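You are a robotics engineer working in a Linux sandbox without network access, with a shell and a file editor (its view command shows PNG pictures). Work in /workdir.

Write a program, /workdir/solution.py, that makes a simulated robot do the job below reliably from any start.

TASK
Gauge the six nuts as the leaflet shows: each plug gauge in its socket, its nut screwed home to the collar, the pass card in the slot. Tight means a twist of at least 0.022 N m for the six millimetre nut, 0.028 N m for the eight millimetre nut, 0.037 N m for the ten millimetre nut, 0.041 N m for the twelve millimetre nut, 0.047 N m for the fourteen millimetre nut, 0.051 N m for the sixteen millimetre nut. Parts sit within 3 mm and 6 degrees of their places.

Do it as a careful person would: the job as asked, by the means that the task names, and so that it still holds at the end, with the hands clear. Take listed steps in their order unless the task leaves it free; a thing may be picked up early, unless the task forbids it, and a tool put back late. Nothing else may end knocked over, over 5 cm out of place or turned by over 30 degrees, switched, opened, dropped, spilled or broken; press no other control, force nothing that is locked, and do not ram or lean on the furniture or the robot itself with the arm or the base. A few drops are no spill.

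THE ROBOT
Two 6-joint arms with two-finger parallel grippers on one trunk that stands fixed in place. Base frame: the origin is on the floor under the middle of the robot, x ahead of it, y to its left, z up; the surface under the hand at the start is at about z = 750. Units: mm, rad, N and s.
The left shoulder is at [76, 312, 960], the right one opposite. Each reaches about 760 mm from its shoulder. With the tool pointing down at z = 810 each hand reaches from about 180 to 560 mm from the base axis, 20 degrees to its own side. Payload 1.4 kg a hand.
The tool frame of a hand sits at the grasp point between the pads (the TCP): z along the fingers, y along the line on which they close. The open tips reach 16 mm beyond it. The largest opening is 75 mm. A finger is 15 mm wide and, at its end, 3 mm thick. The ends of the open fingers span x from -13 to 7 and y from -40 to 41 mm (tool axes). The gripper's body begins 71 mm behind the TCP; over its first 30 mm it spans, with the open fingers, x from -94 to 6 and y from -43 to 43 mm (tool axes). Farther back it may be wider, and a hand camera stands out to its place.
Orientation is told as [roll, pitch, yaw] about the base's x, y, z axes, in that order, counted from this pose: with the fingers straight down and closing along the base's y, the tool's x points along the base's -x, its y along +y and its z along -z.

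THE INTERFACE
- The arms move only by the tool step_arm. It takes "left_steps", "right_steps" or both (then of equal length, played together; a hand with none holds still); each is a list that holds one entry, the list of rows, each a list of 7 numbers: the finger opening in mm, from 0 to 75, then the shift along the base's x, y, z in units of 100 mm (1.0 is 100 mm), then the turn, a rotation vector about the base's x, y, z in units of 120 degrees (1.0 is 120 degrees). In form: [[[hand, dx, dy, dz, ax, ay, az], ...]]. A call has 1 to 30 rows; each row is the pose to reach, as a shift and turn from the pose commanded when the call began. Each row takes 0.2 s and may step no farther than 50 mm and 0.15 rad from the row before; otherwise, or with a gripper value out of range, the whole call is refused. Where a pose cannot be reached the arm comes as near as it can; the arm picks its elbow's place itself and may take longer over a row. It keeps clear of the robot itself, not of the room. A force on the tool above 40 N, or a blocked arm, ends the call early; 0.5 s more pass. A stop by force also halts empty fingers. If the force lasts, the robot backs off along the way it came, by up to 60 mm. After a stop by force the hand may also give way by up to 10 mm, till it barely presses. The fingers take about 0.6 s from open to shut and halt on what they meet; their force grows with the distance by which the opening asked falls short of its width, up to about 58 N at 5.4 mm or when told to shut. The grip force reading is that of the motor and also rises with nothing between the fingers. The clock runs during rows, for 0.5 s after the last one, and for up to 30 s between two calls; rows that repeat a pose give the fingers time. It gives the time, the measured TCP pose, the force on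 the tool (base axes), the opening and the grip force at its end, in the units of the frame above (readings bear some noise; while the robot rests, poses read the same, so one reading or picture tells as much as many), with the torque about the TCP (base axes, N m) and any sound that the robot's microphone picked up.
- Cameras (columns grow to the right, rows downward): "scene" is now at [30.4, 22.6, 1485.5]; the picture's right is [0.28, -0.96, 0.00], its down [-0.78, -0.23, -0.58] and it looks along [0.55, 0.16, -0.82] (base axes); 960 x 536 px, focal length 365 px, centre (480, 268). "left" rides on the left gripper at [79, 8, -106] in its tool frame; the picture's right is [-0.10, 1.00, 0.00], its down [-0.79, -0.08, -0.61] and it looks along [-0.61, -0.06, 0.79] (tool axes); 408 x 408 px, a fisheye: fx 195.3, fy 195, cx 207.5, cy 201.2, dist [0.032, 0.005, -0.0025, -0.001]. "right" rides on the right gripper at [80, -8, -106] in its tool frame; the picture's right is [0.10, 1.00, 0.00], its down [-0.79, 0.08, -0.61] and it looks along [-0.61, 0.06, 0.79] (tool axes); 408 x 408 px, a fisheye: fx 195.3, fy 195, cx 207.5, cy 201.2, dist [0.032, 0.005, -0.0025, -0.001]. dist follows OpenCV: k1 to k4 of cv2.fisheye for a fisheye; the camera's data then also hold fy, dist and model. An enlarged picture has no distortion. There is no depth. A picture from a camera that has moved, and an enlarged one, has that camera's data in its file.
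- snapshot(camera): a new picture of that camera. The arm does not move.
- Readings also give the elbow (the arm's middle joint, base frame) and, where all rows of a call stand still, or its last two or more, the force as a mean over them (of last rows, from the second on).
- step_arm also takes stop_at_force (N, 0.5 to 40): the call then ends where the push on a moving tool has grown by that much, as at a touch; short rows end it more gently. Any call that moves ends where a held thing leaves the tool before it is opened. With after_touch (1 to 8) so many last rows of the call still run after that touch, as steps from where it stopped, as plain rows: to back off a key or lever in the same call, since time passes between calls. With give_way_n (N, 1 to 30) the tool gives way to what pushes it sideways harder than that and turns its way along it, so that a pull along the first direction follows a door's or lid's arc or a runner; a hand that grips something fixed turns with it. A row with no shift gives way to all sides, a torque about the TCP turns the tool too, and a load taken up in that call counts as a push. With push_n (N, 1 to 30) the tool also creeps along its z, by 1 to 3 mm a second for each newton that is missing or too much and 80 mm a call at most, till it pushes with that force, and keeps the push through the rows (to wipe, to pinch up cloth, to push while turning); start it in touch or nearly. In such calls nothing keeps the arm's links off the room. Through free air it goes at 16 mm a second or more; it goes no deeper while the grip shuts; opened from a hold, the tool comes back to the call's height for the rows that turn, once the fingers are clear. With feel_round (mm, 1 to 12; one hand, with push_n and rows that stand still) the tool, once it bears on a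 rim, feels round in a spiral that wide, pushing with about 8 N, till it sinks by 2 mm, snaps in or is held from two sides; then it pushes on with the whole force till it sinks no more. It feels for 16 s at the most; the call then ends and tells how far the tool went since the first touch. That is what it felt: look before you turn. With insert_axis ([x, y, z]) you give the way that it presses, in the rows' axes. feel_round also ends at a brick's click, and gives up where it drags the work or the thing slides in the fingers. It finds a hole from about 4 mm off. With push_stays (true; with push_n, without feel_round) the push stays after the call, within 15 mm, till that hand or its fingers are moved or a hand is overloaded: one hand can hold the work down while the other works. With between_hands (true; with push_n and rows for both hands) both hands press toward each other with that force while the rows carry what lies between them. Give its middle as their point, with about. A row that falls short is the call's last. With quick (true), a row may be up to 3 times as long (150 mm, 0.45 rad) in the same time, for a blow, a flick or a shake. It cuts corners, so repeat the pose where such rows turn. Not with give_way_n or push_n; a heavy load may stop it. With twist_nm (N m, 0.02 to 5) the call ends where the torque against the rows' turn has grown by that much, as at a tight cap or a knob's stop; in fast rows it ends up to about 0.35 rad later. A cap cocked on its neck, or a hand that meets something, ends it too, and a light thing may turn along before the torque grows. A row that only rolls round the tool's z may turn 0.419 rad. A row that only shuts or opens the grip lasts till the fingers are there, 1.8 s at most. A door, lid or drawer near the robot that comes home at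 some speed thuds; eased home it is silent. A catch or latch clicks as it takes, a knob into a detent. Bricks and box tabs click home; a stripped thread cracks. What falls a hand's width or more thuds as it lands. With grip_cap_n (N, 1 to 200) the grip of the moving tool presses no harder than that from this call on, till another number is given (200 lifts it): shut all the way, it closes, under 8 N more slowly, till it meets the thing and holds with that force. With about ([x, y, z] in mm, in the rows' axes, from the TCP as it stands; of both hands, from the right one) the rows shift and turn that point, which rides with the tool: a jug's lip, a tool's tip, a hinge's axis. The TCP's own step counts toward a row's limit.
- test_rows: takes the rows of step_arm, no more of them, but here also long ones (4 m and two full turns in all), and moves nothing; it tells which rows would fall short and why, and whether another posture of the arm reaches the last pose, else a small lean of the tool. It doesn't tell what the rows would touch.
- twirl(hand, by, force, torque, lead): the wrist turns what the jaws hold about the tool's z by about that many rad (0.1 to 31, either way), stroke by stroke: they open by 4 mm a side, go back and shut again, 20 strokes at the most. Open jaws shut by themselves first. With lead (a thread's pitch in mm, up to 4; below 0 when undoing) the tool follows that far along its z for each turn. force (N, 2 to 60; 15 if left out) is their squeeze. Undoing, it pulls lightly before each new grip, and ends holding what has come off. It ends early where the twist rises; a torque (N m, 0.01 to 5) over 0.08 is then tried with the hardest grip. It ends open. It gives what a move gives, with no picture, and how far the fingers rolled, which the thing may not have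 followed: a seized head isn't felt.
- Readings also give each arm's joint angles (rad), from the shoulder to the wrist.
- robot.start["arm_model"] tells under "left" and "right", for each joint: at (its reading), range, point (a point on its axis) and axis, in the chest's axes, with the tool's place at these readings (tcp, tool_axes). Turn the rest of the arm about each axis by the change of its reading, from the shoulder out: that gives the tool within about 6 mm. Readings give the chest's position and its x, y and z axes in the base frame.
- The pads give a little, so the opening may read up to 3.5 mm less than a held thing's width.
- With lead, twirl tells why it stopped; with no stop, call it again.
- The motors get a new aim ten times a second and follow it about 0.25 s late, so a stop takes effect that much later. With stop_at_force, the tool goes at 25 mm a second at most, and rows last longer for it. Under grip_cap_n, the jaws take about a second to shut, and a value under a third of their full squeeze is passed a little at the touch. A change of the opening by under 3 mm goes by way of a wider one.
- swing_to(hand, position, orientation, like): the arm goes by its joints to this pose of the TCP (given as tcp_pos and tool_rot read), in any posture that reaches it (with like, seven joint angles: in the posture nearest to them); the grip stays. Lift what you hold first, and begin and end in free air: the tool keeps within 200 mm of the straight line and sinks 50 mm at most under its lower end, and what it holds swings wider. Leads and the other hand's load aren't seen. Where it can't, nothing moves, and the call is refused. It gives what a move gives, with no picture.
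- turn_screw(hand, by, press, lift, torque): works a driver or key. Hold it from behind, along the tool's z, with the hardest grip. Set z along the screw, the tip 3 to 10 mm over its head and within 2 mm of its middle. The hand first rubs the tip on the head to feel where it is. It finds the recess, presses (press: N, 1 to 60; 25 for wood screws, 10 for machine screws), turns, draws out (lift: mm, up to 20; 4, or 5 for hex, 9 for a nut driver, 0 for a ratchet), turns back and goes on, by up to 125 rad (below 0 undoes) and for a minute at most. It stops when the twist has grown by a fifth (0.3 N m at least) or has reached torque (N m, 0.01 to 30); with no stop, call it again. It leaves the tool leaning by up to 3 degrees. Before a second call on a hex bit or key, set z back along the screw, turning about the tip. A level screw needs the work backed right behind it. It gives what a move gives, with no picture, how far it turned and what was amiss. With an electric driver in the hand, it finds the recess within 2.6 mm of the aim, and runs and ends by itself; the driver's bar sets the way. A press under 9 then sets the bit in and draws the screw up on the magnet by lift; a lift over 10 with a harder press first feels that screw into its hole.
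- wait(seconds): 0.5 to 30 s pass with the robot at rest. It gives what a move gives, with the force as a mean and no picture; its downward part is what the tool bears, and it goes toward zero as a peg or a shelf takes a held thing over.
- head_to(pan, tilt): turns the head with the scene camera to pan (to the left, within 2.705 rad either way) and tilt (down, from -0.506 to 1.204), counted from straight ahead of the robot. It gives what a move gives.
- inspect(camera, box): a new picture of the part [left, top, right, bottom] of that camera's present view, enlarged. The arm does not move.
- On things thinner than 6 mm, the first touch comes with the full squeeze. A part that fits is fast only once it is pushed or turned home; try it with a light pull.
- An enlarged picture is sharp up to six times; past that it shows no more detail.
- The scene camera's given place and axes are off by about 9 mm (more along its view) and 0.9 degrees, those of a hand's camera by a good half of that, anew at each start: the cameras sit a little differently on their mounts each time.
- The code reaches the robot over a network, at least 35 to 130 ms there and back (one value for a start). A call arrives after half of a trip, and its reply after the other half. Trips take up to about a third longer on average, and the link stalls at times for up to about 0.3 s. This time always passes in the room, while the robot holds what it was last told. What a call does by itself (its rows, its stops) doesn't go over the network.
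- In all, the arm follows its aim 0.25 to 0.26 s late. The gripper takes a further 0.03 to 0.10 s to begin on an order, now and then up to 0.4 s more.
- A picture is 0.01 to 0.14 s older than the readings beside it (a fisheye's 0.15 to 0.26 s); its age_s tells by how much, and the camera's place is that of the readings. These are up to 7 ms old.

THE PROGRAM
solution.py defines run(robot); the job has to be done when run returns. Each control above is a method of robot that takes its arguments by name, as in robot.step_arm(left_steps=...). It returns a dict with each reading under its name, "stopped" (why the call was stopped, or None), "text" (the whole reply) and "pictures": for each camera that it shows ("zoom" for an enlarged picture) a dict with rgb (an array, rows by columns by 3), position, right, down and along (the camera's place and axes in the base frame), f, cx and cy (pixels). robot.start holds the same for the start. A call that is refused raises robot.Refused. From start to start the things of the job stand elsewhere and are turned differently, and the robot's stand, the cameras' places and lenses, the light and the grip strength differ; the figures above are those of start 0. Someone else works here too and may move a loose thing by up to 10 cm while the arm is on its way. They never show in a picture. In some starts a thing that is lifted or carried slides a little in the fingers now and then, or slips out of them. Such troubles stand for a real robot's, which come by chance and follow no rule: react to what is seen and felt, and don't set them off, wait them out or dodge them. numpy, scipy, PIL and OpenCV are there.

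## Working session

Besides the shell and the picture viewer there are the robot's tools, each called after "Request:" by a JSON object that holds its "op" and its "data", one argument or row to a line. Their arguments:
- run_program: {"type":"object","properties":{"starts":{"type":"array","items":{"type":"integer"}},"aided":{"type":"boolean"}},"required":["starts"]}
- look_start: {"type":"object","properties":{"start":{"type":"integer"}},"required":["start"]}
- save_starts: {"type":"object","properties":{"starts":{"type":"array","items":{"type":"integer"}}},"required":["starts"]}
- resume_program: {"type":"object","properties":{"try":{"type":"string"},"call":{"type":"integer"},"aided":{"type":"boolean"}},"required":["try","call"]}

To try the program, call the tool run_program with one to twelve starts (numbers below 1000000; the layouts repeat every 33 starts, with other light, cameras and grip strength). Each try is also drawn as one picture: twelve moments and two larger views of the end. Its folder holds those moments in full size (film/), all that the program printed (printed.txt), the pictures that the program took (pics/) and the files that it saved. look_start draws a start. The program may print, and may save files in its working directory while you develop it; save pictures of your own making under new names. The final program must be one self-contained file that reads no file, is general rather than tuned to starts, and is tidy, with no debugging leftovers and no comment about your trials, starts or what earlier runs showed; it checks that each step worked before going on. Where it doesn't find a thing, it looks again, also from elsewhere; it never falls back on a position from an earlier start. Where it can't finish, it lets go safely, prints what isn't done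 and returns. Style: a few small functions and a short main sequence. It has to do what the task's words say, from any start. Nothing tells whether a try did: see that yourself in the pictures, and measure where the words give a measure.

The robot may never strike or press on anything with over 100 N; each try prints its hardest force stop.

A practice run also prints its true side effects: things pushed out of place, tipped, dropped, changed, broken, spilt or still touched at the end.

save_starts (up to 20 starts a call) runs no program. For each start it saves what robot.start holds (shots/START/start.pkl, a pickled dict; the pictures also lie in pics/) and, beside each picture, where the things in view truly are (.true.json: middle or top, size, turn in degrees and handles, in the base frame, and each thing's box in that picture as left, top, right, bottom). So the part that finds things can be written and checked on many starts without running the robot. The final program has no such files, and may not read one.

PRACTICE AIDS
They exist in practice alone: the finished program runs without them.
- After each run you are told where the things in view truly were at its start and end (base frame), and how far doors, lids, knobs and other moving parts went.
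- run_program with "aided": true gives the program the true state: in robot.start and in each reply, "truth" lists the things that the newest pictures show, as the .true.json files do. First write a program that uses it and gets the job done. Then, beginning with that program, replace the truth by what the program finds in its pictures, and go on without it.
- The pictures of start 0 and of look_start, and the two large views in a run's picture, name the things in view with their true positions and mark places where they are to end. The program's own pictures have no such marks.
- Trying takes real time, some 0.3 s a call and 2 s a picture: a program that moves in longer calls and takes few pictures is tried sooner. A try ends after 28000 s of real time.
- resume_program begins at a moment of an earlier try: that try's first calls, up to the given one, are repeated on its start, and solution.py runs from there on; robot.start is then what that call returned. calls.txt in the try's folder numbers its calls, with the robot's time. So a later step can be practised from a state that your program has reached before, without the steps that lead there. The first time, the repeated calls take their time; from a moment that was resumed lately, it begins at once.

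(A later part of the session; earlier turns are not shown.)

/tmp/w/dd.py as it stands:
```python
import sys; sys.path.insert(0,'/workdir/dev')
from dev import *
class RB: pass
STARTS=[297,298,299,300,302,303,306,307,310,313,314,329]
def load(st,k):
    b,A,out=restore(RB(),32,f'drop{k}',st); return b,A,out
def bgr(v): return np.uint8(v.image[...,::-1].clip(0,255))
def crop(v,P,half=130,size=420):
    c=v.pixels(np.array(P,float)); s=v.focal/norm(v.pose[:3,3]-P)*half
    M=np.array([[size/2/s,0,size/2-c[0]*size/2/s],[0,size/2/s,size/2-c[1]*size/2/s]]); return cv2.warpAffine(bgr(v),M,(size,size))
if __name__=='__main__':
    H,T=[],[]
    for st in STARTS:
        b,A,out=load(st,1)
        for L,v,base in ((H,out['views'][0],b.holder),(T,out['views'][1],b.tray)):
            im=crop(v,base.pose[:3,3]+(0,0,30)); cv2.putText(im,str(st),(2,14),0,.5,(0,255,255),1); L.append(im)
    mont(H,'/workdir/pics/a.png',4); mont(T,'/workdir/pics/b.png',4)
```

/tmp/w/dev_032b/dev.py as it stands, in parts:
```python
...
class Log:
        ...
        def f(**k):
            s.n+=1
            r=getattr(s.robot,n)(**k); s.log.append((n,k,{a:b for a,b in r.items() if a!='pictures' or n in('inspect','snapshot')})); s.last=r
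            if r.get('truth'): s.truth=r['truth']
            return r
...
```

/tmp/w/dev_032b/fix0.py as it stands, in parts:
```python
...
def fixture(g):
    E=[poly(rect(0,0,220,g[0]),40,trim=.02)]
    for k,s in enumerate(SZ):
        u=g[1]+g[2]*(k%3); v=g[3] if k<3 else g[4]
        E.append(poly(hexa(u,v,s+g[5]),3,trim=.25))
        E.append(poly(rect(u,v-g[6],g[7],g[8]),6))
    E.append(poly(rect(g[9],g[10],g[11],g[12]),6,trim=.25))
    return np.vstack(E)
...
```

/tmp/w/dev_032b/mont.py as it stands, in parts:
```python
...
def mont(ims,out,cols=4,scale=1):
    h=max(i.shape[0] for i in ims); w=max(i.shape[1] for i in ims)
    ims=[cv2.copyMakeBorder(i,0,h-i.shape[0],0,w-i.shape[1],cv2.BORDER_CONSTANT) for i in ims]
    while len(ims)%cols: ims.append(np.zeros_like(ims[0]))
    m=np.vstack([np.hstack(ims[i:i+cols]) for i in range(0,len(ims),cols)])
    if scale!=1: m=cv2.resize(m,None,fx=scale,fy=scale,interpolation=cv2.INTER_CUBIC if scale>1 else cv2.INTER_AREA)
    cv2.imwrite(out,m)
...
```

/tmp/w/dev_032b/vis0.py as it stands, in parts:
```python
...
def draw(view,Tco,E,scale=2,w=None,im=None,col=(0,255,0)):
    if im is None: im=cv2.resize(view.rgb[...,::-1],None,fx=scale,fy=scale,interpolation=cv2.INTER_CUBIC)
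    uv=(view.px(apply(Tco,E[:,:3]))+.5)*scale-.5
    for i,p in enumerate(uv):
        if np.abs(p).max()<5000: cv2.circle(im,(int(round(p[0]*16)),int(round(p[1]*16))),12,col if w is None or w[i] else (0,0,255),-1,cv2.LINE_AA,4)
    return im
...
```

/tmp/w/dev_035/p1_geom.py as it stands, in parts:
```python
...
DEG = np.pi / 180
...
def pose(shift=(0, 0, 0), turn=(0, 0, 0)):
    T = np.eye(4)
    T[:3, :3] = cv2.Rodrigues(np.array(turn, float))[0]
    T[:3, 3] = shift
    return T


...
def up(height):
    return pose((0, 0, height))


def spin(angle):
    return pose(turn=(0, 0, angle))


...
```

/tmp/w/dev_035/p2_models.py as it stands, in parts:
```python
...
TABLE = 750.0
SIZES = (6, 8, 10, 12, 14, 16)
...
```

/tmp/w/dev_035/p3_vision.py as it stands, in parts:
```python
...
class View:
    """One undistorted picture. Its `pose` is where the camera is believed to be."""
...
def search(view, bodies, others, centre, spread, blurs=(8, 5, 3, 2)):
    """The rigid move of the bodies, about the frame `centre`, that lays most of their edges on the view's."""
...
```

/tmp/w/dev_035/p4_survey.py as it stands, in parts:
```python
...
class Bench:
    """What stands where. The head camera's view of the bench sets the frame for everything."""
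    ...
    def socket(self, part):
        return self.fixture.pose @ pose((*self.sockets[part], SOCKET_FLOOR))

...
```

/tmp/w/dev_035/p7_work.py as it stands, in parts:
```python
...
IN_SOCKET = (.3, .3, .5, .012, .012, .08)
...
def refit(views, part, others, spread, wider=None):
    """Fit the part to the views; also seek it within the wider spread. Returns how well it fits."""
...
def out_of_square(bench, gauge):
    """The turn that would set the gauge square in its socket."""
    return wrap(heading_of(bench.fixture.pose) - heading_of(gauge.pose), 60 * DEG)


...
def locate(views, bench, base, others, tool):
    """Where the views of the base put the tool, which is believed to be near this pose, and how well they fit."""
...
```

Request:
{"op": "run_program", "data": {
  "starts": [345,346,347,348,349,350,351,352,353,354,355,356]
}}

```text
start 345: the program ran to its end; ended at 2384 s after 1550 calls; force stops 0; side effects: none; picture: runs/035_start345/film.png
truly, at the start (base frame, mm): white plug gauge middle [536.0, 39.0, 793.0], turned -75.0 degrees; yellow plug gauge middle [430.0, 10.0, 794.0], turned -75.0 degrees; red plug gauge middle [483.0, 24.0, 795.0], turned -75.0 degrees; green plug gauge middle [522.0, 93.0, 795.0], turned -75.0 degrees; blue plug gauge middle [416.0, 64.0, 796.0], turned -75.0 degrees; purple plug gauge middle [469.0, 79.0, 796.0], turned -75.0 degrees; green pass card middle [373.0, 24.0, 787.0], turned -75.0 degrees; six millimetre nut middle [407.0, -426.0, 762.0], turned -46.0 degrees; eight millimetre nut middle [507.0, -410.0, 765.0], turned 61.0 degrees; ten millimetre nut middle [544.0, -416.0, 768.0], turned -118.0 degrees; twelve millimetre nut middle [447.0, -364.0, 771.0], turned -118.0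 degrees; fourteen millimetre nut middle [462.0, -412.0, 774.0], turned 61.0 degrees; sixteen millimetre nut middle [519.0, -462.0, 777.0], turned -118.0 degrees; first off tray middle [483.0, -413.0, 758.0], turned -118.0 degrees; small open cardboard box middle [553.0, -693.0, 867.0], turned 90.0 degrees
truly, at the end (base frame, mm): white plug gauge middle [516.0, -60.0, 795.0], turned -92.0 degrees; yellow plug gauge middle [516.0, -115.0, 795.0], turned -92.0 degrees; red plug gauge middle [516.0, -170.0, 796.0], turned -88.0 degrees; green plug gauge middle [576.0, -60.0, 796.0], turned -89.0 degrees; blue plug gauge middle [576.0, -115.0, 797.0], turned -90.0 degrees; purple plug gauge middle [576.0, -170.0, 797.0], turned -90.0 degrees; green pass card middle [546.0, -222.0, 788.0], turned -90.0 degrees; six millimetre nut middle [516.0, -60.0, 834.0], turned 117.0 degrees; eight millimetre nut middle [516.0, -115.0, 837.0], turned 103.0 degrees; ten millimetre nut middle [516.0, -170.0, 840.0], turned -73.0 degrees; twelve millimetre nut middle [576.0, -60.0, 843.0], turned -9.0 degrees; fourteen millimetre nut middle [576.0, -115.0, 846.0], turned -165.0 degrees; sixteen millimetre nut middle [576.0, -170.0, 849.0], turned 14.0 degrees; first off tray middle [483.0, -413.0, 758.0], turned -118.0 degrees; small open cardboard box middle [553.0, -693.0, 867.0], turned 90.0 degrees
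All six nuts are gauged.

start 346: the program ran to its end; ended at 2642 s after 1718 calls; force stops 0; side effects: none; picture: runs/035_start346/film.png
truly, at the start (base frame, mm): white plug gauge middle [541.0, 127.0, 793.0], turned -107.0 degrees; yellow plug gauge middle [436.0, 159.0, 794.0], turned -107.0 degrees; red plug gauge middle [488.0, 143.0, 795.0], turned -107.0 degrees; green plug gauge middle [557.0, 181.0, 795.0], turned -107.0 degrees; blue plug gauge middle [452.0, 213.0, 796.0], turned -107.0 degrees; purple plug gauge middle [505.0, 197.0, 796.0], turned -107.0 degrees; green pass card middle [394.0, 201.0, 787.0], turned -107.0 degrees; six millimetre nut middle [375.0, -368.0, 762.0], turned 13.0 degrees; eight millimetre nut middle [420.0, -321.0, 765.0], turned -82.0 degrees; ten millimetre nut middle [492.0, -312.0, 768.0], turned 8.0 degrees; twelve millimetre nut middle [380.0, -318.0, 771.0], turned 64.0 degrees; fourteen millimetre nut middle [419.0, -388.0, 774.0], turned -27.0 degrees; sixteen millimetre nut middle [482.0, -364.0, 777.0], turned -82.0 degrees; first off tray middle [424.0, -346.0, 758.0], turned -82.0 degrees; wooden gauge holder middle [473.0, 177.0, 763.0], turned -107.0 degrees
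truly, at the end (base frame, mm): white plug gauge middle [516.0, -10.0, 795.0], turned -89.0 degrees; yellow plug gauge middle [516.0, -65.0, 795.0], turned -91.0 degrees; red plug gauge middle [516.0, -120.0, 796.0], turned -92.0 degrees; green plug gauge middle [576.0, -10.0, 796.0], turned -91.0 degrees; blue plug gauge middle [576.0, -64.0, 797.0], turned -150.0 degrees; purple plug gauge middle [576.0, -119.0, 797.0], turned -150.0 degrees; green pass card middle [546.0, -171.0, 788.0], turned -90.0 degrees; six millimetre nut middle [516.0, -10.0, 834.0], turned 61.0 degrees; eight millimetre nut middle [516.0, -65.0, 837.0], turned -2.0 degrees; ten millimetre nut middle [516.0, -120.0, 840.0], turned 58.0 degrees; twelve millimetre nut middle [576.0, -10.0, 843.0], turned -132.0 degrees; fourteen millimetre nut middle [576.0, -64.0, 846.0], turned -150.0 degrees; sixteen millimetre nut middle [576.0, -119.0, 849.0], turned 74.0 degrees; first off tray middle [424.0, -346.0, 758.0], turned -82.0 degrees; small open cardboard box middle [553.0, -643.0, 867.0], turned 90.0 degrees
Mishap: the right arm fell short (stopped in row 8 (right hand): the held thing left the tool; the commanded pose is now the measured one)
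All six nuts are gauged.

start 347: the program ran to its end; ended at 2544 s after 1634 calls; force stops 0; side effects: none; picture: runs/035_start347/film.png
truly, at the start (base frame, mm): white plug gauge middle [573.0, 78.0, 793.0], turned -123.0 degrees; yellow plug gauge middle [481.0, 139.0, 794.0], turned -123.0 degrees; red plug gauge middle [527.0, 109.0, 795.0], turned -123.0 degrees; green plug gauge middle [604.0, 125.0, 795.0], turned -123.0 degrees; blue plug gauge middle [512.0, 186.0, 796.0], turned -123.0 degrees; purple plug gauge middle [558.0, 155.0, 796.0], turned -123.0 degrees; green pass card middle [453.0, 191.0, 787.0], turned -123.0 degrees; six millimetre nut middle [458.0, -402.0, 762.0], turned 20.0 degrees; eight millimetre nut middle [484.0, -349.0, 765.0], turned -33.0 degrees; ten millimetre nut middle [533.0, -290.0, 768.0], turned -57.0 degrees; twelve millimetre nut middle [441.0, -351.0, 771.0], turned -57.0 degrees; fourteen millimetre nut middle [509.0, -385.0, 774.0], turned -168.0 degrees; sixteen millimetre nut middle [572.0, -328.0, 777.0], turned -95.0 degrees; small open cardboard box middle [553.0, -643.0, 867.0], turned 90.0 degrees; first off tray middle [501.0, -342.0, 758.0], turned -57.0 degrees; wooden gauge holder middle [522.0, 146.0, 763.0], turned -123.0 degrees
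truly, at the end (base frame, mm): white plug gauge middle [516.0, -10.0, 795.0], turned -152.0 degrees; yellow plug gauge middle [516.0, -65.0, 795.0], turned -150.0 degrees; red plug gauge middle [516.0, -120.0, 796.0], turned -151.0 degrees; green plug gauge middle [576.0, -10.0, 796.0], turned -93.0 degrees; blue plug gauge middle [576.0, -65.0, 797.0], turned -150.0 degrees; purple plug gauge middle [576.0, -120.0, 797.0], turned 149.0 degrees; green pass card middle [546.0, -172.0, 788.0], turned -90.0 degrees; six millimetre nut middle [516.0, -10.0, 834.0], turned 61.0 degrees; eight millimetre nut middle [516.0, -65.0, 837.0], turned 60.0 degrees; ten millimetre nut middle [516.0, -120.0, 840.0], turned -15.0 degrees; twelve millimetre nut middle [576.0, -10.0, 843.0], turned 48.0 degrees; fourteen millimetre nut middle [576.0, -65.0, 846.0], turned 31.0 degrees; sixteen millimetre nut middle [576.0, -120.0, 849.0], turned 15.0 degrees; first off tray middle [501.0, -342.0, 758.0], turned -57.0 degrees; small open cardboard box middle [553.0, -643.0, 867.0], turned 90.0 degrees
All six nuts are gauged.

start 348: the program ran to its end; ended at 2523 s after 1578 calls; force stops 0; side effects: none; picture: runs/035_start348/film.png
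truly, at the start (base frame, mm): white plug gauge middle [512.0, 149.0, 793.0], turned -80.0 degrees; yellow plug gauge middle [404.0, 130.0, 794.0], turned -80.0 degrees; red plug gauge middle [458.0, 140.0, 795.0], turned -80.0 degrees; green plug gauge middle [503.0, 204.0, 795.0], turned -80.0 degrees; blue plug gauge middle [394.0, 185.0, 796.0], turned -80.0 degrees; purple plug gauge middle [448.0, 195.0, 796.0], turned -80.0 degrees; green pass card middle [348.0, 149.0, 787.0], turned -80.0 degrees; six millimetre nut middle [391.0, -352.0, 762.0], turned -14.0 degrees; eight millimetre nut middle [408.0, -262.0, 765.0], turned 171.0 degrees; ten millimetre nut middle [478.0, -269.0, 768.0], turned -81.0 degrees; twelve millimetre nut middle [370.0, -286.0, 771.0], turned -81.0 degrees; fourteen millimetre nut middle [445.0, -338.0, 774.0], turned -65.0 degrees; sixteen millimetre nut middle [486.0, -321.0, 777.0], turned -81.0 degrees; first off tray middle [428.0, -303.0, 758.0], turned -81.0 degrees; wooden gauge holder middle [429.0, 163.0, 763.0], turned -80.0 degrees; leaflet middle [720.0, -172.0, 883.0], turned -85.0 degrees
truly, at the end (base frame, mm): white plug gauge middle [466.0, -10.0, 795.0], turned -90.0 degrees; yellow plug gauge middle [466.0, -65.0, 795.0], turned -91.0 degrees; red plug gauge middle [466.0, -120.0, 796.0], turned -89.0 degrees; green plug gauge middle [526.0, -10.0, 796.0], turned -92.0 degrees; blue plug gauge middle [526.0, -65.0, 797.0], turned -91.0 degrees; purple plug gauge middle [526.0, -120.0, 797.0], turned -31.0 degrees; green pass card middle [496.0, -172.0, 788.0], turned -90.0 degrees; six millimetre nut middle [466.0, -10.0, 834.0], turned 119.0 degrees; eight millimetre nut middle [466.0, -65.0, 837.0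], turned -136.0 degrees; ten millimetre nut middle [466.0, -120.0, 840.0], turned -14.0 degrees; twelve millimetre nut middle [526.0, -10.0, 843.0], turned 50.0 degrees; fourteen millimetre nut middle [526.0, -65.0, 846.0], turned 90.0 degrees; sixteen millimetre nut middle [526.0, -120.0, 849.0], turned 74.0 degrees; first off tray middle [428.0, -304.0, 758.0], turned -81.0 degrees; small open cardboard box middle [503.0, -643.0, 867.0], turned 90.0 degrees
All six nuts are gauged.

start 349: the program ran to its end; ended at 2573 s after 1618 calls; force stops 0; side effects: none; picture: runs/035_start349/film.png
truly, at the start (base frame, mm): white plug gauge middle [547.0, 206.0, 793.0], turned -77.0 degrees; yellow plug gauge middle [440.0, 181.0, 794.0], turned -77.0 degrees; red plug gauge middle [494.0, 193.0, 795.0], turned -77.0 degrees; green plug gauge middle [534.0, 261.0, 795.0], turned -77.0 degrees; blue plug gauge middle [427.0, 235.0, 796.0], turned -77.0 degrees; purple plug gauge middle [481.0, 248.0, 796.0], turned -77.0 degrees; green pass card middle [383.0, 196.0, 787.0], turned -77.0 degrees; six millimetre nut middle [453.0, -208.0, 762.0], turned 122.0 degrees; eight millimetre nut middle [431.0, -225.0, 765.0], turned -145.0 degrees; ten millimetre nut middle [488.0, -215.0, 768.0], turned -67.0 degrees; twelve millimetre nut middle [380.0, -279.0, 771.0], turned 128.0 degrees; fourteen millimetre nut middle [458.0, -285.0, 774.0], turned -67.0 degrees; sixteen millimetre nut middle [508.0, -263.0, 777.0], turned -67.0 degrees; wooden gauge holder middle [463.0, 215.0, 763.0], turned -77.0 degrees; small open cardboard box middle [503.0, -543.0, 867.0], turned 90.0 degrees; first off tray middle [448.0, -261.0, 758.0], turned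 -67.0 degrees
truly, at the end (base frame, mm): white plug gauge middle [466.0, 90.0, 795.0], turned -91.0 degrees; yellow plug gauge middle [466.0, 35.0, 795.0], turned -90.0 degrees; red plug gauge middle [466.0, -20.0, 796.0], turned -90.0 degrees; green plug gauge middle [526.0, 90.0, 796.0], turned -91.0 degrees; blue plug gauge middle [526.0, 35.0, 797.0], turned -90.0 degrees; purple plug gauge middle [526.0, -20.0, 797.0], turned -90.0 degrees; green pass card middle [496.0, -72.0, 788.0], turned -90.0 degrees; six millimetre nut middle [466.0, 90.0, 834.0], turned -180.0 degrees; eight millimetre nut middle [466.0, 35.0, 837.0], turned -45.0 degrees; ten millimetre nut middle [466.0, -20.0, 840.0], turned 1.0 degrees; twelve millimetre nut middle [526.0, 90.0, 843.0], turned -115.0 degrees; fourteen millimetre nut middle [526.0, 35.0, 846.0], turned 90.0 degrees; sixteen millimetre nut middle [526.0, -20.0, 849.0], turned 90.0 degrees; small open cardboard box middle [503.0, -543.0, 867.0], turned 90.0 degrees; first off tray middle [448.0, -261.0, 758.0], turned -67.0 degrees; wooden gauge holder middle [463.0, 214.0, 763.0], turned -76.0 degrees
All six nuts are gauged.

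start 350: the program ran to its end; ended at 2703 s after 1643 calls; force stops 0; side effects: none; picture: runs/035_start350/film.png
truly, at the start (base frame, mm): white plug gauge middle [440.0, 203.0, 793.0], turned -65.0 degrees; yellow plug gauge middle [340.0, 158.0, 794.0], turned -65.0 degrees; red plug gauge middle [390.0, 181.0, 795.0], turned -65.0 degrees; green plug gauge middle [417.0, 254.0, 795.0], turned -65.0 degrees; blue plug gauge middle [317.0, 209.0, 796.0], turned -65.0 degrees; purple plug gauge middle [367.0, 231.0, 796.0], turned -65.0 degrees; green pass card middle [281.0, 162.0, 787.0], turned -65.0 degrees; six millimetre nut middle [460.0, -253.0, 762.0], turned -63.0 degrees; eight millimetre nut middle [399.0, -204.0, 765.0], turned -118.0 degrees; ten millimetre nut middle [423.0, -208.0, 768.0], turned -144.0 degrees; twelve millimetre nut middle [350.0, -178.0, 771.0], turned -118.0 degrees; fourteen millimetre nut middle [365.0, -237.0, 774.0], turned -44.0 degrees; sixteen millimetre nut middle [423.0, -276.0, 777.0], turned -118.0 degrees; wooden gauge holder middle [356.0, 196.0, 763.0], turned -65.0 degrees; small open cardboard box middle [453.0, -543.0, 867.0], turned 90.0 degrees; first off tray middle [387.0, -227.0, 758.0], turned -118.0 degrees
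truly, at the end (base frame, mm): white plug gauge middle [416.0, 90.0, 795.0], turned -91.0 degrees; yellow plug gauge middle [416.0, 35.0, 795.0], turned -90.0 degrees; red plug gauge middle [416.0, -20.0, 796.0], turned -96.0 degrees; green plug gauge middle [476.0, 90.0, 796.0], turned -91.0 degrees; blue plug gauge middle [476.0, 35.0, 797.0], turned -90.0 degrees; purple plug gauge middle [476.0, -20.0, 797.0], turned -90.0 degrees; green pass card middle [446.0, -72.0, 788.0], turned -90.0 degrees; six millimetre nut middle [416.0, 90.0, 834.0], turned 13.0 degrees; eight millimetre nut middle [416.0, 35.0, 837.0], turned -47.0 degrees; ten millimetre nut middle [416.0, -20.0, 840.0], turned -126.0 degrees; twelve millimetre nut middle [476.0, 90.0, 843.0], turned -55.0 degrees; fourteen millimetre nut middle [476.0, 35.0, 846.0], turned 90.0 degrees; sixteen millimetre nut middle [476.0, -20.0, 849.0], turned 29.0 degrees; small open cardboard box middle [453.0, -543.0, 867.0], turned 90.0 degrees; first off tray middle [387.0, -227.0, 758.0], turned -118.0 degrees; wooden gauge holder middle [356.0, 196.0, 763.0], turned -65.0 degrees
Mishap: the left arm fell short (stopped in row 9 (left hand): the held thing left the tool; the commanded pose is now the measured one)
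Mishap: the left arm fell short (stopped in row 2 (left hand): the held thing left the tool; the commanded pose is now the measured one)
All six nuts are gauged.

start 351: the program ran to its end; ended at 2406 s after 1569 calls; force stops 0; side effects: none; picture: runs/035_start351/film.png
truly, at the start (base frame, mm): white plug gauge middle [477.0, 64.0, 793.0], turned -101.0 degrees; yellow plug gauge middle [369.0, 85.0, 794.0], turned -101.0 degrees; red plug gauge middle [423.0, 75.0, 795.0], turned -101.0 degrees; green plug gauge middle [488.0, 119.0, 795.0], turned -101.0 degrees; blue plug gauge middle [380.0, 140.0, 796.0], turned -101.0 degrees; purple plug gauge middle [434.0, 129.0, 796.0], turned -101.0 degrees; green pass card middle [323.0, 123.0, 787.0], turned -101.0 degrees; six millimetre nut middle [339.0, -454.0, 762.0], turned -70.0 degrees; eight millimetre nut middle [373.0, -386.0, 765.0], turned -70.0 degrees; ten millimetre nut middle [424.0, -367.0, 768.0], turned -70.0 degrees; twelve millimetre nut middle [321.0, -405.0, 771.0], turned -70.0 degrees; fourteen millimetre nut middle [376.0, -427.0, 774.0], turned -92.0 degrees; sixteen millimetre nut middle [442.0, -427.0, 777.0], turned 172.0 degrees; first off tray middle [382.0, -410.0, 758.0], turned -70.0 degrees; wooden gauge holder middle [404.0, 107.0, 763.0], turned -101.0 degrees; leaflet middle [652.0, -64.0, 883.0], turned -87.0 degrees
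truly, at the end (base frame, mm): white plug gauge middle [466.0, -60.0, 795.0], turned -89.0 degrees; yellow plug gauge middle [466.0, -115.0, 795.0], turned -151.0 degrees; red plug gauge middle [466.0, -170.0, 796.0], turned -95.0 degrees; green plug gauge middle [526.0, -60.0, 796.0], turned -91.0 degrees; blue plug gauge middle [526.0, -115.0, 797.0], turned -150.0 degrees; purple plug gauge middle [526.0, -170.0, 797.0], turned -151.0 degrees; green pass card middle [496.0, -222.0, 788.0], turned -90.0 degrees; six millimetre nut middle [466.0, -60.0, 834.0], turned 1.0 degrees; eight millimetre nut middle [466.0, -115.0, 837.0], turned -2.0 degrees; ten millimetre nut middle [466.0, -170.0, 840.0], turned -20.0 degrees; twelve millimetre nut middle [526.0, -60.0, 843.0], turned 48.0 degrees; fourteen millimetre nut middle [526.0, -115.0, 846.0], turned 76.0 degrees; sixteen millimetre nut middle [526.0, -170.0, 849.0], turned -45.0 degrees; first off tray middle [382.0, -410.0, 758.0], turned -70.0 degrees; small open cardboard box middle [503.0, -693.0, 867.0], turned 90.0 degrees
All six nuts are gauged.

start 352: the program ran to its end; ended at 2511 s after 1549 calls; force stops 0; side effects: none; picture: runs/035_start352/film.png
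truly, at the start (base frame, mm): white plug gauge middle [515.0, 182.0, 793.0], turned -93.0 degrees; yellow plug gauge middle [405.0, 188.0, 794.0], turned -93.0 degrees; red plug gauge middle [460.0, 185.0, 795.0], turned -93.0 degrees; green plug gauge middle [518.0, 238.0, 795.0], turned -93.0 degrees; blue plug gauge middle [408.0, 244.0, 796.0], turned -93.0 degrees; purple plug gauge middle [463.0, 241.0, 796.0], turned -93.0 degrees; green pass card middle [355.0, 218.0, 787.0], turned -93.0 degrees; six millimetre nut middle [417.0, -237.0, 762.0], turned 99.0 degrees; eight millimetre nut middle [396.0, -211.0, 765.0], turned 68.0 degrees; ten millimetre nut middle [327.0, -253.0, 768.0], turned -73.0 degrees; twelve millimetre nut middle [469.0, -245.0, 771.0], turned -146.0 degrees; fourteen millimetre nut middle [358.0, -204.0, 774.0], turned 164.0 degrees; sixteen millimetre nut middle [370.0, -278.0, 777.0], turned -133.0 degrees; first off tray middle [407.0, -250.0, 758.0], turned -111.0 degrees; wooden gauge holder middle [437.0, 214.0, 763.0], turned -93.0 degrees
truly, at the end (base frame, mm): white plug gauge middle [466.0, 40.0, 795.0], turned -91.0 degrees; yellow plug gauge middle [466.0, -15.0, 795.0], turned -90.0 degrees; red plug gauge middle [466.0, -70.0, 796.0], turned -91.0 degrees; green plug gauge middle [526.0, 40.0, 796.0], turned -95.0 degrees; blue plug gauge middle [526.0, -15.0, 797.0], turned -91.0 degrees; purple plug gauge middle [526.0, -70.0, 797.0], turned -91.0 degrees; green pass card middle [496.0, -122.0, 788.0], turned -90.0 degrees; six millimetre nut middle [466.0, 40.0, 834.0], turned 135.0 degrees; eight millimetre nut middle [466.0, -15.0, 837.0], turned 118.0 degrees; ten millimetre nut middle [466.0, -70.0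, 840.0], turned -2.0 degrees; twelve millimetre nut middle [526.0, 40.0, 843.0], turned -74.0 degrees; fourteen millimetre nut middle [526.0, -15.0, 846.0], turned -31.0 degrees; sixteen millimetre nut middle [526.0, -70.0, 849.0], turned 29.0 degrees; small open cardboard box middle [503.0, -593.0, 867.0], turned 90.0 degrees; first off tray middle [407.0, -251.0, 758.0], turned -111.0 degrees; wooden gauge holder middle [436.0, 214.0, 763.0], turned -93.0 degrees
All six nuts are gauged.

start 353: the program ran to its end; ended at 2557 s after 1602 calls; force stops 0; side effects: none; picture: runs/035_start353/film.png
truly, at the start (base frame, mm): white plug gauge middle [544.0, 67.0, 793.0], turned -94.0 degrees; yellow plug gauge middle [434.0, 75.0, 794.0], turned -94.0 degrees; red plug gauge middle [489.0, 71.0, 795.0], turned -94.0 degrees; green plug gauge middle [548.0, 123.0, 795.0], turned -94.0 degrees; blue plug gauge middle [438.0, 130.0, 796.0], turned -94.0 degrees; purple plug gauge middle [493.0, 127.0, 796.0], turned -94.0 degrees; green pass card middle [384.0, 106.0, 787.0], turned -94.0 degrees; six millimetre nut middle [439.0, -296.0, 762.0], turned 3.0 degrees; eight millimetre nut middle [409.0, -321.0, 765.0], turned -179.0 degrees; ten millimetre nut middle [545.0, -271.0, 768.0], turned -48.0 degrees; twelve millimetre nut middle [432.0, -255.0, 771.0], turned -105.0 degrees; fourteen millimetre nut middle [472.0, -319.0, 774.0], turned -105.0 degrees; sixteen millimetre nut middle [530.0, -323.0, 777.0], turned -33.0 degrees; first off tray middle [479.0, -294.0, 758.0], turned -105.0 degrees; wooden gauge holder middle [466.0, 100.0, 763.0], turned -94.0 degrees; leaflet middle [745.0, -70.0, 883.0], turned -90.0 degrees
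truly, at the end (base frame, mm): white plug gauge middle [466.0, -10.0, 795.0], turned -92.0 degrees; yellow plug gauge middle [466.0, -65.0, 795.0], turned -90.0 degrees; red plug gauge middle [466.0, -120.0, 796.0], turned -91.0 degrees; green plug gauge middle [526.0, -10.0, 796.0], turned -92.0 degrees; blue plug gauge middle [526.0, -65.0, 797.0], turned -90.0 degrees; purple plug gauge middle [526.0, -120.0, 797.0], turned -151.0 degrees; green pass card middle [496.0, -172.0, 788.0], turned -90.0 degrees; six millimetre nut middle [466.0, -10.0, 834.0], turned 58.0 degrees; eight millimetre nut middle [466.0, -65.0, 837.0], turned -61.0 degrees; ten millimetre nut middle [466.0, -120.0, 840.0], turned -61.0 degrees; twelve millimetre nut middle [526.0, -10.0, 843.0], turned -12.0 degrees; fourteen millimetre nut middle [526.0, -65.0, 846.0], turned 30.0 degrees; sixteen millimetre nut middle [526.0, -120.0, 849.0], turned 74.0 degrees; small open cardboard box middle [503.0, -643.0, 867.0], turned 90.0 degrees; first off tray middle [479.0, -294.0, 758.0], turned -105.0 degrees
All six nuts are gauged.

start 354: the program ran to its end; ended at 2548 s after 1611 calls; force stops 0; side effects: none; picture: runs/035_start354/film.png
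truly, at the start (base frame, mm): white plug gauge middle [485.0, 237.0, 793.0], turned -95.0 degrees; yellow plug gauge middle [375.0, 247.0, 794.0], turned -95.0 degrees; red plug gauge middle [430.0, 242.0, 795.0], turned -95.0 degrees; green plug gauge middle [490.0, 293.0, 795.0], turned -95.0 degrees; blue plug gauge middle [380.0, 303.0, 796.0], turned -95.0 degrees; purple plug gauge middle [435.0, 298.0, 796.0], turned -95.0 degrees; green pass card middle [326.0, 280.0, 787.0], turned -95.0 degrees; six millimetre nut middle [297.0, -151.0, 762.0], turned -95.0 degrees; eight millimetre nut middle [305.0, -117.0, 765.0], turned 171.0 degrees; ten millimetre nut middle [409.0, -151.0, 768.0], turned 86.0 degrees; twelve millimetre nut middle [353.0, -121.0, 771.0], turned 59.0 degrees; fourteen millimetre nut middle [350.0, -193.0, 774.0], turned -118.0 degrees; sixteen millimetre nut middle [399.0, -219.0, 777.0], turned -118.0 degrees; first off tray middle [362.0, -170.0, 758.0], turned -118.0 degrees; wooden gauge holder middle [408.0, 272.0, 763.0], turned -95.0 degrees; leaflet middle [614.0, -66.0, 883.0], turned -91.0 degrees
truly, at the end (base frame, mm): white plug gauge middle [416.0, 140.0, 795.0], turned -93.0 degrees; yellow plug gauge middle [416.0, 85.0, 795.0], turned -90.0 degrees; red plug gauge middle [416.0, 30.0, 796.0], turned -90.0 degrees; green plug gauge middle [476.0, 140.0, 796.0], turned -151.0 degrees; blue plug gauge middle [476.0, 85.0, 797.0], turned 150.0 degrees; purple plug gauge middle [476.0, 30.0, 797.0], turned -151.0 degrees; green pass card middle [446.0, -22.0, 788.0], turned -90.0 degrees; six millimetre nut middle [416.0, 140.0, 834.0], turned -60.0 degrees; eight millimetre nut middle [416.0, 85.0, 837.0],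 turned -108.0 degrees; ten millimetre nut middle [416.0, 30.0, 840.0], turned 179.0 degrees; twelve millimetre nut middle [476.0, 140.0, 843.0], turned -116.0 degrees; fourteen millimetre nut middle [476.0, 85.0, 846.0], turned 30.0 degrees; sixteen millimetre nut middle [476.0, 30.0, 849.0], turned 45.0 degrees; small open cardboard box middle [453.0, -493.0, 867.0], turned 90.0 degrees; wooden gauge holder middle [407.0, 271.0, 763.0], turned -95.0 degrees; first off tray middle [363.0, -170.0, 758.0], turned -118.0 degrees
Mishap: the left arm fell short (stopped in row 9 (left hand): the held thing left the tool; the commanded pose is now the measured one)
All six nuts are gauged.

start 355: the program ran to its end; ended at 2502 s after 1561 calls; force stops 0; side effects: none; picture: runs/035_start355/film.png
truly, at the start (base frame, mm): white plug gauge middle [453.0, 237.0, 793.0], turned -52.0 degrees; yellow plug gauge middle [366.0, 170.0, 794.0], turned -52.0 degrees; red plug gauge middle [410.0, 203.0, 795.0], turned -52.0 degrees; green plug gauge middle [419.0, 281.0, 795.0], turned -52.0 degrees; blue plug gauge middle [332.0, 214.0, 796.0], turned -52.0 degrees; purple plug gauge middle [376.0, 247.0, 796.0], turned -52.0 degrees; green pass card middle [308.0, 160.0, 787.0], turned -52.0 degrees; six millimetre nut middle [337.0, -202.0, 762.0], turned -35.0 degrees; eight millimetre nut middle [374.0, -190.0, 765.0], turned -11.0 degrees; ten millimetre nut middle [416.0, -221.0, 768.0], turned -107.0 degrees; twelve millimetre nut middle [290.0, -216.0, 771.0], turned -19.0 degrees; fourteen millimetre nut middle [323.0, -253.0, 774.0], turned 64.0 degrees; sixteen millimetre nut middle [376.0, -264.0, 777.0], turned -94.0 degrees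; first off tray middle [355.0, -230.0, 758.0], turned -107.0 degrees; wooden gauge holder middle [373.0, 210.0, 763.0], turned -52.0 degrees; leaflet middle [652.0, -83.0, 883.0], turned -80.0 degrees
truly, at the end (base frame, mm): white plug gauge middle [416.0, 90.0, 795.0], turned -92.0 degrees; yellow plug gauge middle [416.0, 35.0, 795.0], turned -90.0 degrees; red plug gauge middle [416.0, -20.0, 796.0], turned -91.0 degrees; green plug gauge middle [476.0, 90.0, 796.0], turned -94.0 degrees; blue plug gauge middle [476.0, 35.0, 797.0], turned -90.0 degrees; purple plug gauge middle [476.0, -20.0, 797.0], turned -90.0 degrees; green pass card middle [446.0, -72.0, 788.0], turned -90.0 degrees; six millimetre nut middle [416.0, 90.0, 834.0], turned 12.0 degrees; eight millimetre nut middle [416.0, 35.0, 837.0], turned 60.0 degrees; ten millimetre nut middle [416.0, -20.0, 840.0], turned -45.0 degrees; twelve millimetre nut middle [476.0, 90.0, 843.0], turned 107.0 degrees; fourteen millimetre nut middle [476.0, 35.0, 846.0], turned -136.0 degrees; sixteen millimetre nut middle [476.0, -20.0, 849.0], turned 30.0 degrees; small open cardboard box middle [453.0, -543.0, 867.0], turned 90.0 degrees; first off tray middle [355.0, -230.0, 758.0], turned -107.0 degrees; wooden gauge holder middle [372.0, 210.0, 763.0], turned -52.0 degrees
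All six nuts are gauged.

start 356: the program ran to its end; ended at 2642 s after 1571 calls; force stops 0; side effects: none; picture: runs/035_start356/film.png
truly, at the start (base frame, mm): white plug gauge middle [405.0, 139.0, 793.0], turned -104.0 degrees; yellow plug gauge middle [298.0, 167.0, 794.0], turned -104.0 degrees; red plug gauge middle [352.0, 153.0, 795.0], turned -104.0 degrees; green plug gauge middle [419.0, 193.0, 795.0], turned -104.0 degrees; blue plug gauge middle [313.0, 221.0, 796.0], turned -104.0 degrees; purple plug gauge middle [366.0, 207.0, 796.0], turned -104.0 degrees; green pass card middle [255.0, 207.0, 787.0], turned -104.0 degrees; six millimetre nut middle [320.0, -245.0, 762.0], turned -124.0 degrees; eight millimetre nut middle [394.0, -232.0, 765.0], turned -124.0 degrees; ten millimetre nut middle [440.0, -263.0, 768.0], turned -124.0 degrees; twelve millimetre nut middle [348.0, -213.0, 771.0], turned 10.0 degrees; fourteen millimetre nut middle [365.0, -276.0, 774.0], turned -124.0 degrees; sixteen millimetre nut middle [411.0, -306.0, 777.0], turned -124.0 degrees; wooden gauge holder middle [335.0, 186.0, 763.0], turned -104.0 degrees; first off tray middle [380.0, -254.0, 758.0], turned -124.0 degrees; leaflet middle [660.0, -10.0, 883.0], turned -95.0 degrees
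truly, at the end (base frame, mm): white plug gauge middle [416.0, 40.0, 795.0], turned -91.0 degrees; yellow plug gauge middle [416.0, -15.0, 795.0], turned -151.0 degrees; red plug gauge middle [416.0, -70.0, 796.0], turned -151.0 degrees; green plug gauge middle [476.0, 40.0, 796.0], turned -91.0 degrees; blue plug gauge middle [476.0, -15.0, 797.0], turned -90.0 degrees; purple plug gauge middle [476.0, -70.0, 797.0], turned -150.0 degrees; green pass card middle [446.0, -122.0, 788.0], turned -90.0 degrees; six millimetre nut middle [416.0, 40.0, 834.0], turned -46.0 degrees; eight millimetre nut middle [416.0, -15.0, 837.0], turned -46.0 degrees; ten millimetre nut middle [416.0, -70.0, 840.0], turned -60.0 degrees; twelve millimetre nut middle [476.0, 40.0, 843.0], turned 126.0 degrees; fourteen millimetre nut middle [476.0, -15.0, 846.0], turned 31.0 degrees; sixteen millimetre nut middle [476.0, -70.0, 849.0], turned 30.0 degrees; small open cardboard box middle [453.0, -593.0, 867.0], turned 90.0 degrees; first off tray middle [380.0, -254.0, 758.0], turned -124.0 degrees; wooden gauge holder middle [334.0, 186.0, 763.0], turned -104.0 degrees
All six nuts are gauged.
```

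```bash
cd /workdir/runs/035_start350; ls; ls pics | wc -l; ls pics | tail -8; head -c 1500 calls.txt; echo; tail -n 130 calls.txt | cut -c1-160 | head -60; cat pics/$(ls pics | grep json | tail -1)
```

```text
calls.txt
film
film.png
pics
printed.txt
solution.py
576
972_zoom.json
972_zoom.png
973_zoom.json
973_zoom.png
995_zoom.json
995_zoom.png
996_zoom.json
996_zoom.png
1 4.6 s step_arm
2 5.6 s step_arm
3 6.6 s wait
4 6.7 s inspect
5 8.9 s step_arm
6 9.9 s step_arm
7 11.0 s wait
8 11.0 s inspect
9 12.4 s head_to
10 12.5 s snapshot
11 13.2 s inspect
12 15.3 s inspect
13 17.3 s inspect
14 25.9 s step_arm
15 26.9 s wait
16 27.0 s inspect
17 27.1 s inspect
18 34.1 s step_arm
19 40.1 s step_arm
20 41.2 s wait
21 42.2 s wait
22 42.3 s inspect
23 42.4 s inspect
24 49.4 s step_arm
25 50.0 s test_rows
26 54.7 s step_arm
27 55.8 s wait
28 55.9 s inspect
29 55.9 s inspect
30 58.0 s step_arm
31 59.0 s step_arm
32 60.0 s wait
33 60.1 s inspect
34 60.1 s inspect
35 62.3 s step_arm
36 63.5 s step_arm
37 64.9 s step_arm
38 65.9 s step_arm
39 67.0 s step_arm
40 68.2 s step_arm
41 69.4 s step_arm
42 74.4 s step_arm
43 75.4 s wait
44 75.5 s inspect
45 75.5 s inspect
46 78.0 s step_arm
47 79.0 s step_arm
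48 80.0 s step_arm
49 81.1 s wait
50 81.1 s inspect
51 81.2 s inspect
52 82.5 s step_arm
53 83.5 s step_arm
54 84.5 s step_arm
55 85.4 s step_arm
56 86.4 s step_arm
57 87.4 s step_arm
58 88.3 s step_arm
59 89.3 s step_arm
60 90.3 s step_arm
61 91.2 s step_arm
62 92.2 s step_arm
63 93.2 s step_arm
64 94.2 s step_arm
65 95.1 s step_arm
66 96.5 s step_arm
67 97.5 s step_arm
68 98.8 s step_arm
69 100.1 s step_arm
70 101.1 s step_arm
71 102.1 s wait
72 102.2 s inspect
73 102.2 s inspect
74 103.0 s test_rows
75 107.8 s step_arm
76 108.8 s wait
77 109.9 s wait
78 110.0 s inspect
79 110.0 s inspect
80 112.0 s step_arm
81 113.0 s step_arm
82 114.1 s wait
83 114.1 s insp
1514 2493.6 s step_arm
1515 2496.2 s step_arm
1516 2498.9 s step_arm
1517 2501.7 s step_arm
1518 2504.5 s step_arm
1519 2508.0 s step_arm
1520 2510.8 s step_arm
1521 2514.0 s step_arm
1522 2516.8 s step_arm
1523 2518.1 s step_arm
1524 2519.2 s wait
1525 2519.2 s inspect
1526 2519.3 s inspect
1527 2522.2 s step_arm
1528 2525.0 s step_arm
1529 2527.6 s step_arm
1530 2530.4 s step_arm
1531 2533.7 s step_arm
1532 2536.5 s step_arm
1533 2539.5 s step_arm
1534 2542.3 s step_arm
1535 2545.1 s step_arm
1536 2548.0 s step_arm
1537 2551.0 s step_arm
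1538 2553.8 s step_arm
1539 2557.0 s step_arm
1540 2559.7 s step_arm
1541 2562.9 s step_arm
1542 2565.7 s step_arm
1543 2568.5 s step_arm
1544 2571.2 s step_arm
1545 2573.9 s step_arm
1546 2577.7 s step_arm
1547 2579.0 s step_arm
1548 2580.1 s wait
1549 2580.2 s inspect
1550 2580.2 s inspect
1551 2583.1 s step_arm
1552 2585.8 s step_arm
1553 2587.2 s step_arm
1554 2588.3 s wait
1555 2588.3 s inspect
1556 2588.4 s inspect
1557 2591.2 s step_arm
1558 2593.4 s step_arm
1559 2594.4 s step_arm
1560 2595.3 s step_arm
1561 2596.5 s step_arm
1562 2597.5 s step_arm
1563 2600.3 s step_arm
1564 2602.4 s step_arm
1565 2603.4 s step_arm
1566 2604.8 s step_arm
1567 2605.8 s wait
1568 2605.9 s inspect
1569 2606.0 s inspect
1570 2610.8 s step_arm
1571 2612.8 s step_arm
1572 2614.3 s step_arm
1573 2615.8 s step_arm
{"position": [451.6, 94.1, 920.5], "right": [0.9794, 0.1997, 0.0322], "down": [0.0633, -0.4537, 0.889], "along": [0.1921, -0.8685, -0.4569], "f": 609.1, "cx": 235.9, "cy": 277.4, "age_s": 0.189}
```

```bash
cd /tmp/w; cat > y1.py <<'E'
from dd import *
import json
def pic(d,n):
    j=json.load(open(f'{d}/pics/{n:03d}_zoom.json')); j['rgb']=cv2.imread(f'{d}/pics/{n:03d}_zoom.png')[...,::-1]; return View(j)
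def scene(x,y):
    b=Bench(None); b.fixture.pose=pose((x+22,y-80,TABLE),(0,0,-np.pi/2))
    for s in SIZES: b.gauges[s].pose=b.socket(b.gauges[s])
    return b
def pairs(d,lo,hi):
    N=sorted(int(os.path.basename(f).split('_')[0]) for f in glob.glob(d+'/pics/*_zoom.png'))
    return [n for n in N if n+1 in N and n-1 not in N and lo<=n<=hi]
def fitted(d,n,b):
    V=[pic(d,n),pic(d,n+1)]; T=V[0].pose
    for v in V: v.on_hand=inv(T)@v.pose
    for k in range(4):
        seen,q=locate(V,b,b.fixture,b.things,T)
        if q>.7: break
        V[0].pose=T; T=inv(search(V[0],[b.fixture],b.things,T@up(120),np.repeat((12,.06),3),(10,6,3,2)))@T
    for v in V: v.pose=seen@v.on_hand
    return V,q
if __name__=='__main__':
    st,x,y,size,lo,hi=map(int,sys.argv[1:7]); d=f'/workdir/runs/035_start{st}'; b=scene(x,y); g=b.gauges[size]; L=[]
    for n in pairs(d,lo,hi):
        V,q=fitted(d,n,b); out=[]
        for a in (0,-5,5):
            g.pose=b.socket(g)@spin(a*DEG); r=refit(V,g,b.things,IN_SOCKET); out.append('%.1f(%.2f)'%(-out_of_square(b,g)/DEG,r))
        print(n,'q%.2f'%q,*out)
        im=cv2.resize(draw(V[1],[g,b.fixture],b.things,1),(480,480)); cv2.putText(im,str(n),(2,14),0,.5,(0,255,255),1); L.append(im)
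    mont(L[-8:],'/workdir/pics/a.png',4)
E
python3 y1.py 350 416 90 10 1480 1590; sed -n 1574,1600p /workdir/runs/035_start350/calls.txt | tr '\n' ';'
```

```text
1488 q0.85 -0.3(0.73) -2.2(0.71) 1.3(0.71)
1493 q0.77 1.3(0.85) 0.8(0.85) 1.7(0.85)
1510 q0.88 -0.1(0.57) -0.4(0.52) 0.2(0.56)
1519 q0.89 0.0(0.73) -0.0(0.74) 0.2(0.77)
1530 q0.94 1.3(0.67) 0.4(0.66) 2.9(0.65)
1535 q0.92 1.1(0.71) -0.4(0.68) 2.0(0.68)
1540 q0.91 0.5(0.70) -0.5(0.68) 1.5(0.67)
1569 q0.90 -4.5(0.59) -5.0(0.59) -4.0(0.61)
1574 2616.9 s wait;1575 2617.0 s inspect;1576 2617.0 s inspect;1577 2618.3 s step_arm;1578 2619.5 s step_arm;1579 2620.4 s step_arm;1580 2627.4 s step_arm;1581 2629.0 s step_arm;1582 2629.0 s test_rows;1583 2635.6 s step_arm;1584 2637.8 s step_arm;1585 2638.8 s wait;1586 2638.9 s inspect;1587 2639.0 s inspect;1588 2641.1 s step_arm;1589 2642.1 s step_arm;1590 2643.0 s step_arm;1591 2644.0 s step_arm;1592 2645.1 s wait;1593 2645.1 s inspect;1594 2645.2 s inspect;1595 2646.9 s step_arm;1596 2648.1 s step_arm;1597 2649.0 s step_arm;1598 2650.4 s step_arm;1599 2651.4 s step_arm;1600 2652.5 s step_arm;
```

View /workdir/pics/a.png

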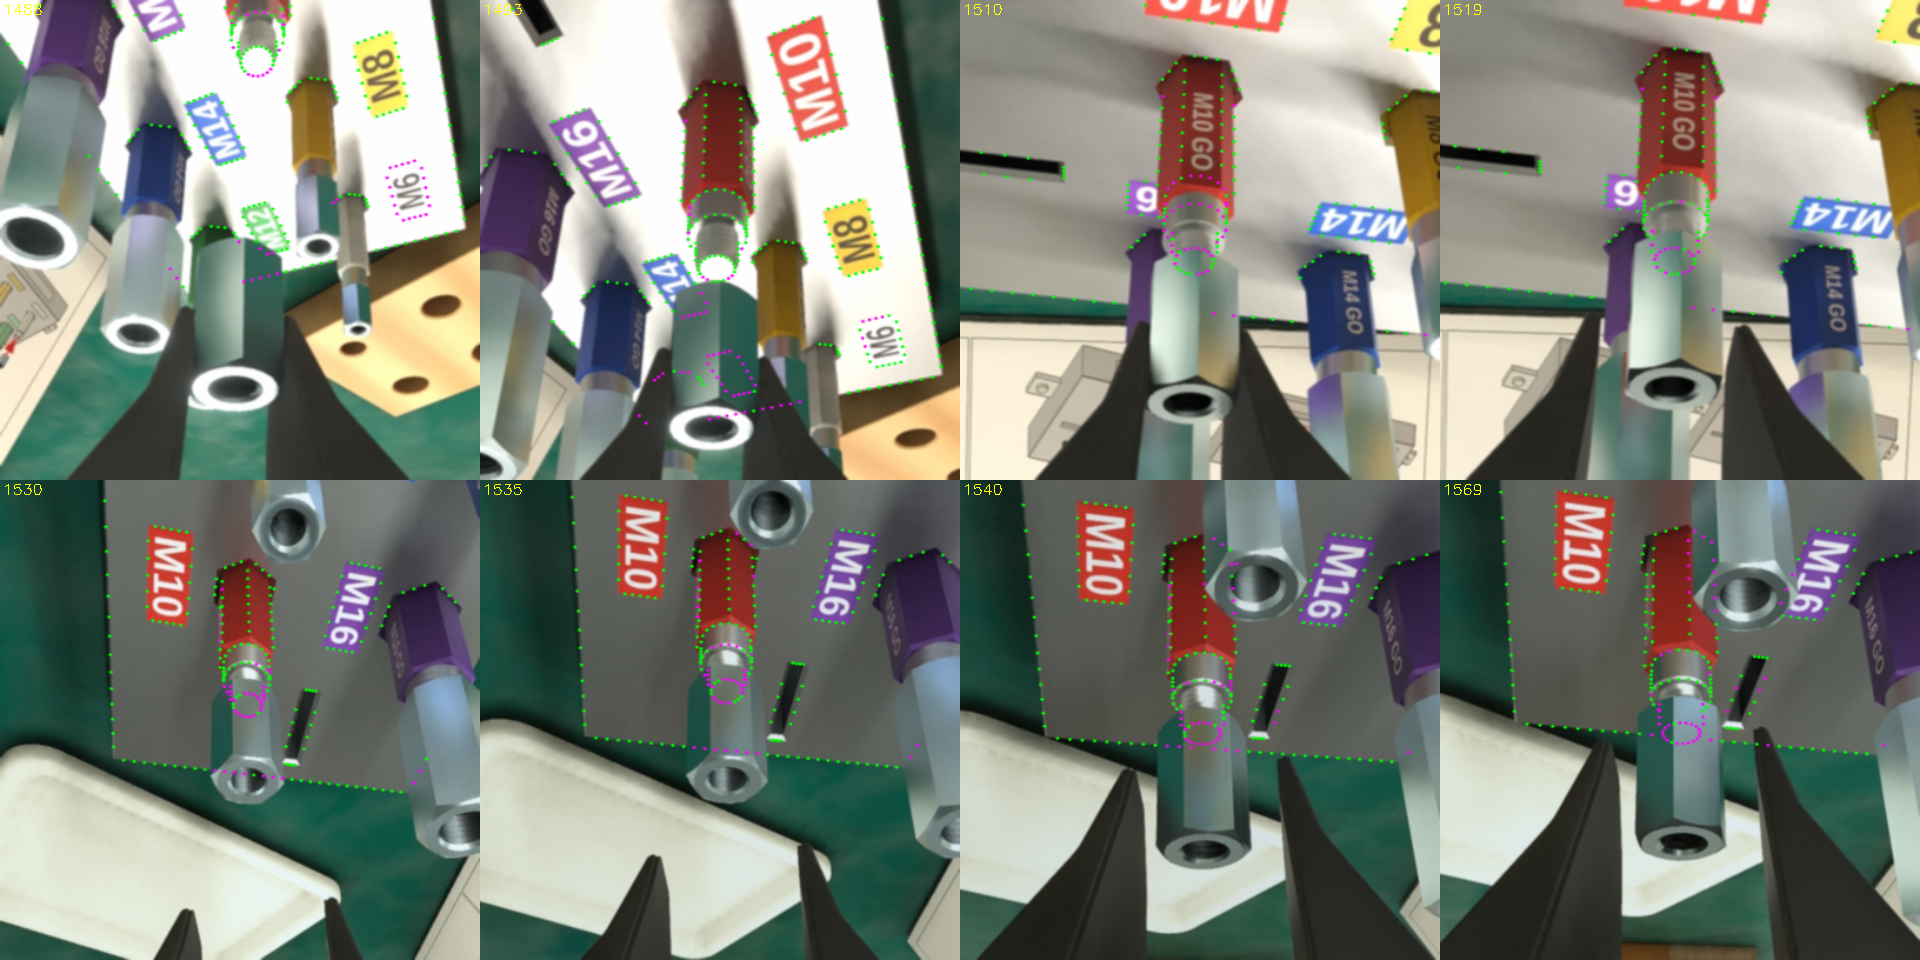

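```bash
cd /tmp/w; python3 y1.py 350 416 90 10 1591 1900
```

```text
1597 q0.90 -4.4(0.49) -4.9(0.52) -4.1(0.51)
1622 q0.91 -5.1(0.47) -5.4(0.46) -0.4(0.39)
1628 q0.89 -4.5(0.46) -4.9(0.47) -4.2(0.47)
1641 q0.89 -5.6(0.56) -6.5(0.55) -0.8(0.54)
1648 q0.86 -5.1(0.51) -5.8(0.51) -0.9(0.53)
1659 q0.54 -0.0(0.00) -5.0(0.00) 5.0(0.00)
1666 q0.46 -0.0(0.00) -5.0(0.00) 5.0(0.00)
1678 q0.91 -3.1(0.46) -4.1(0.46) -2.1(0.43)
1684 q0.46 1.4(0.30) -4.3(0.34) 6.0(0.33)
1706 q0.72 -2.2(0.20) -4.3(0.23) 3.7(0.17)
```

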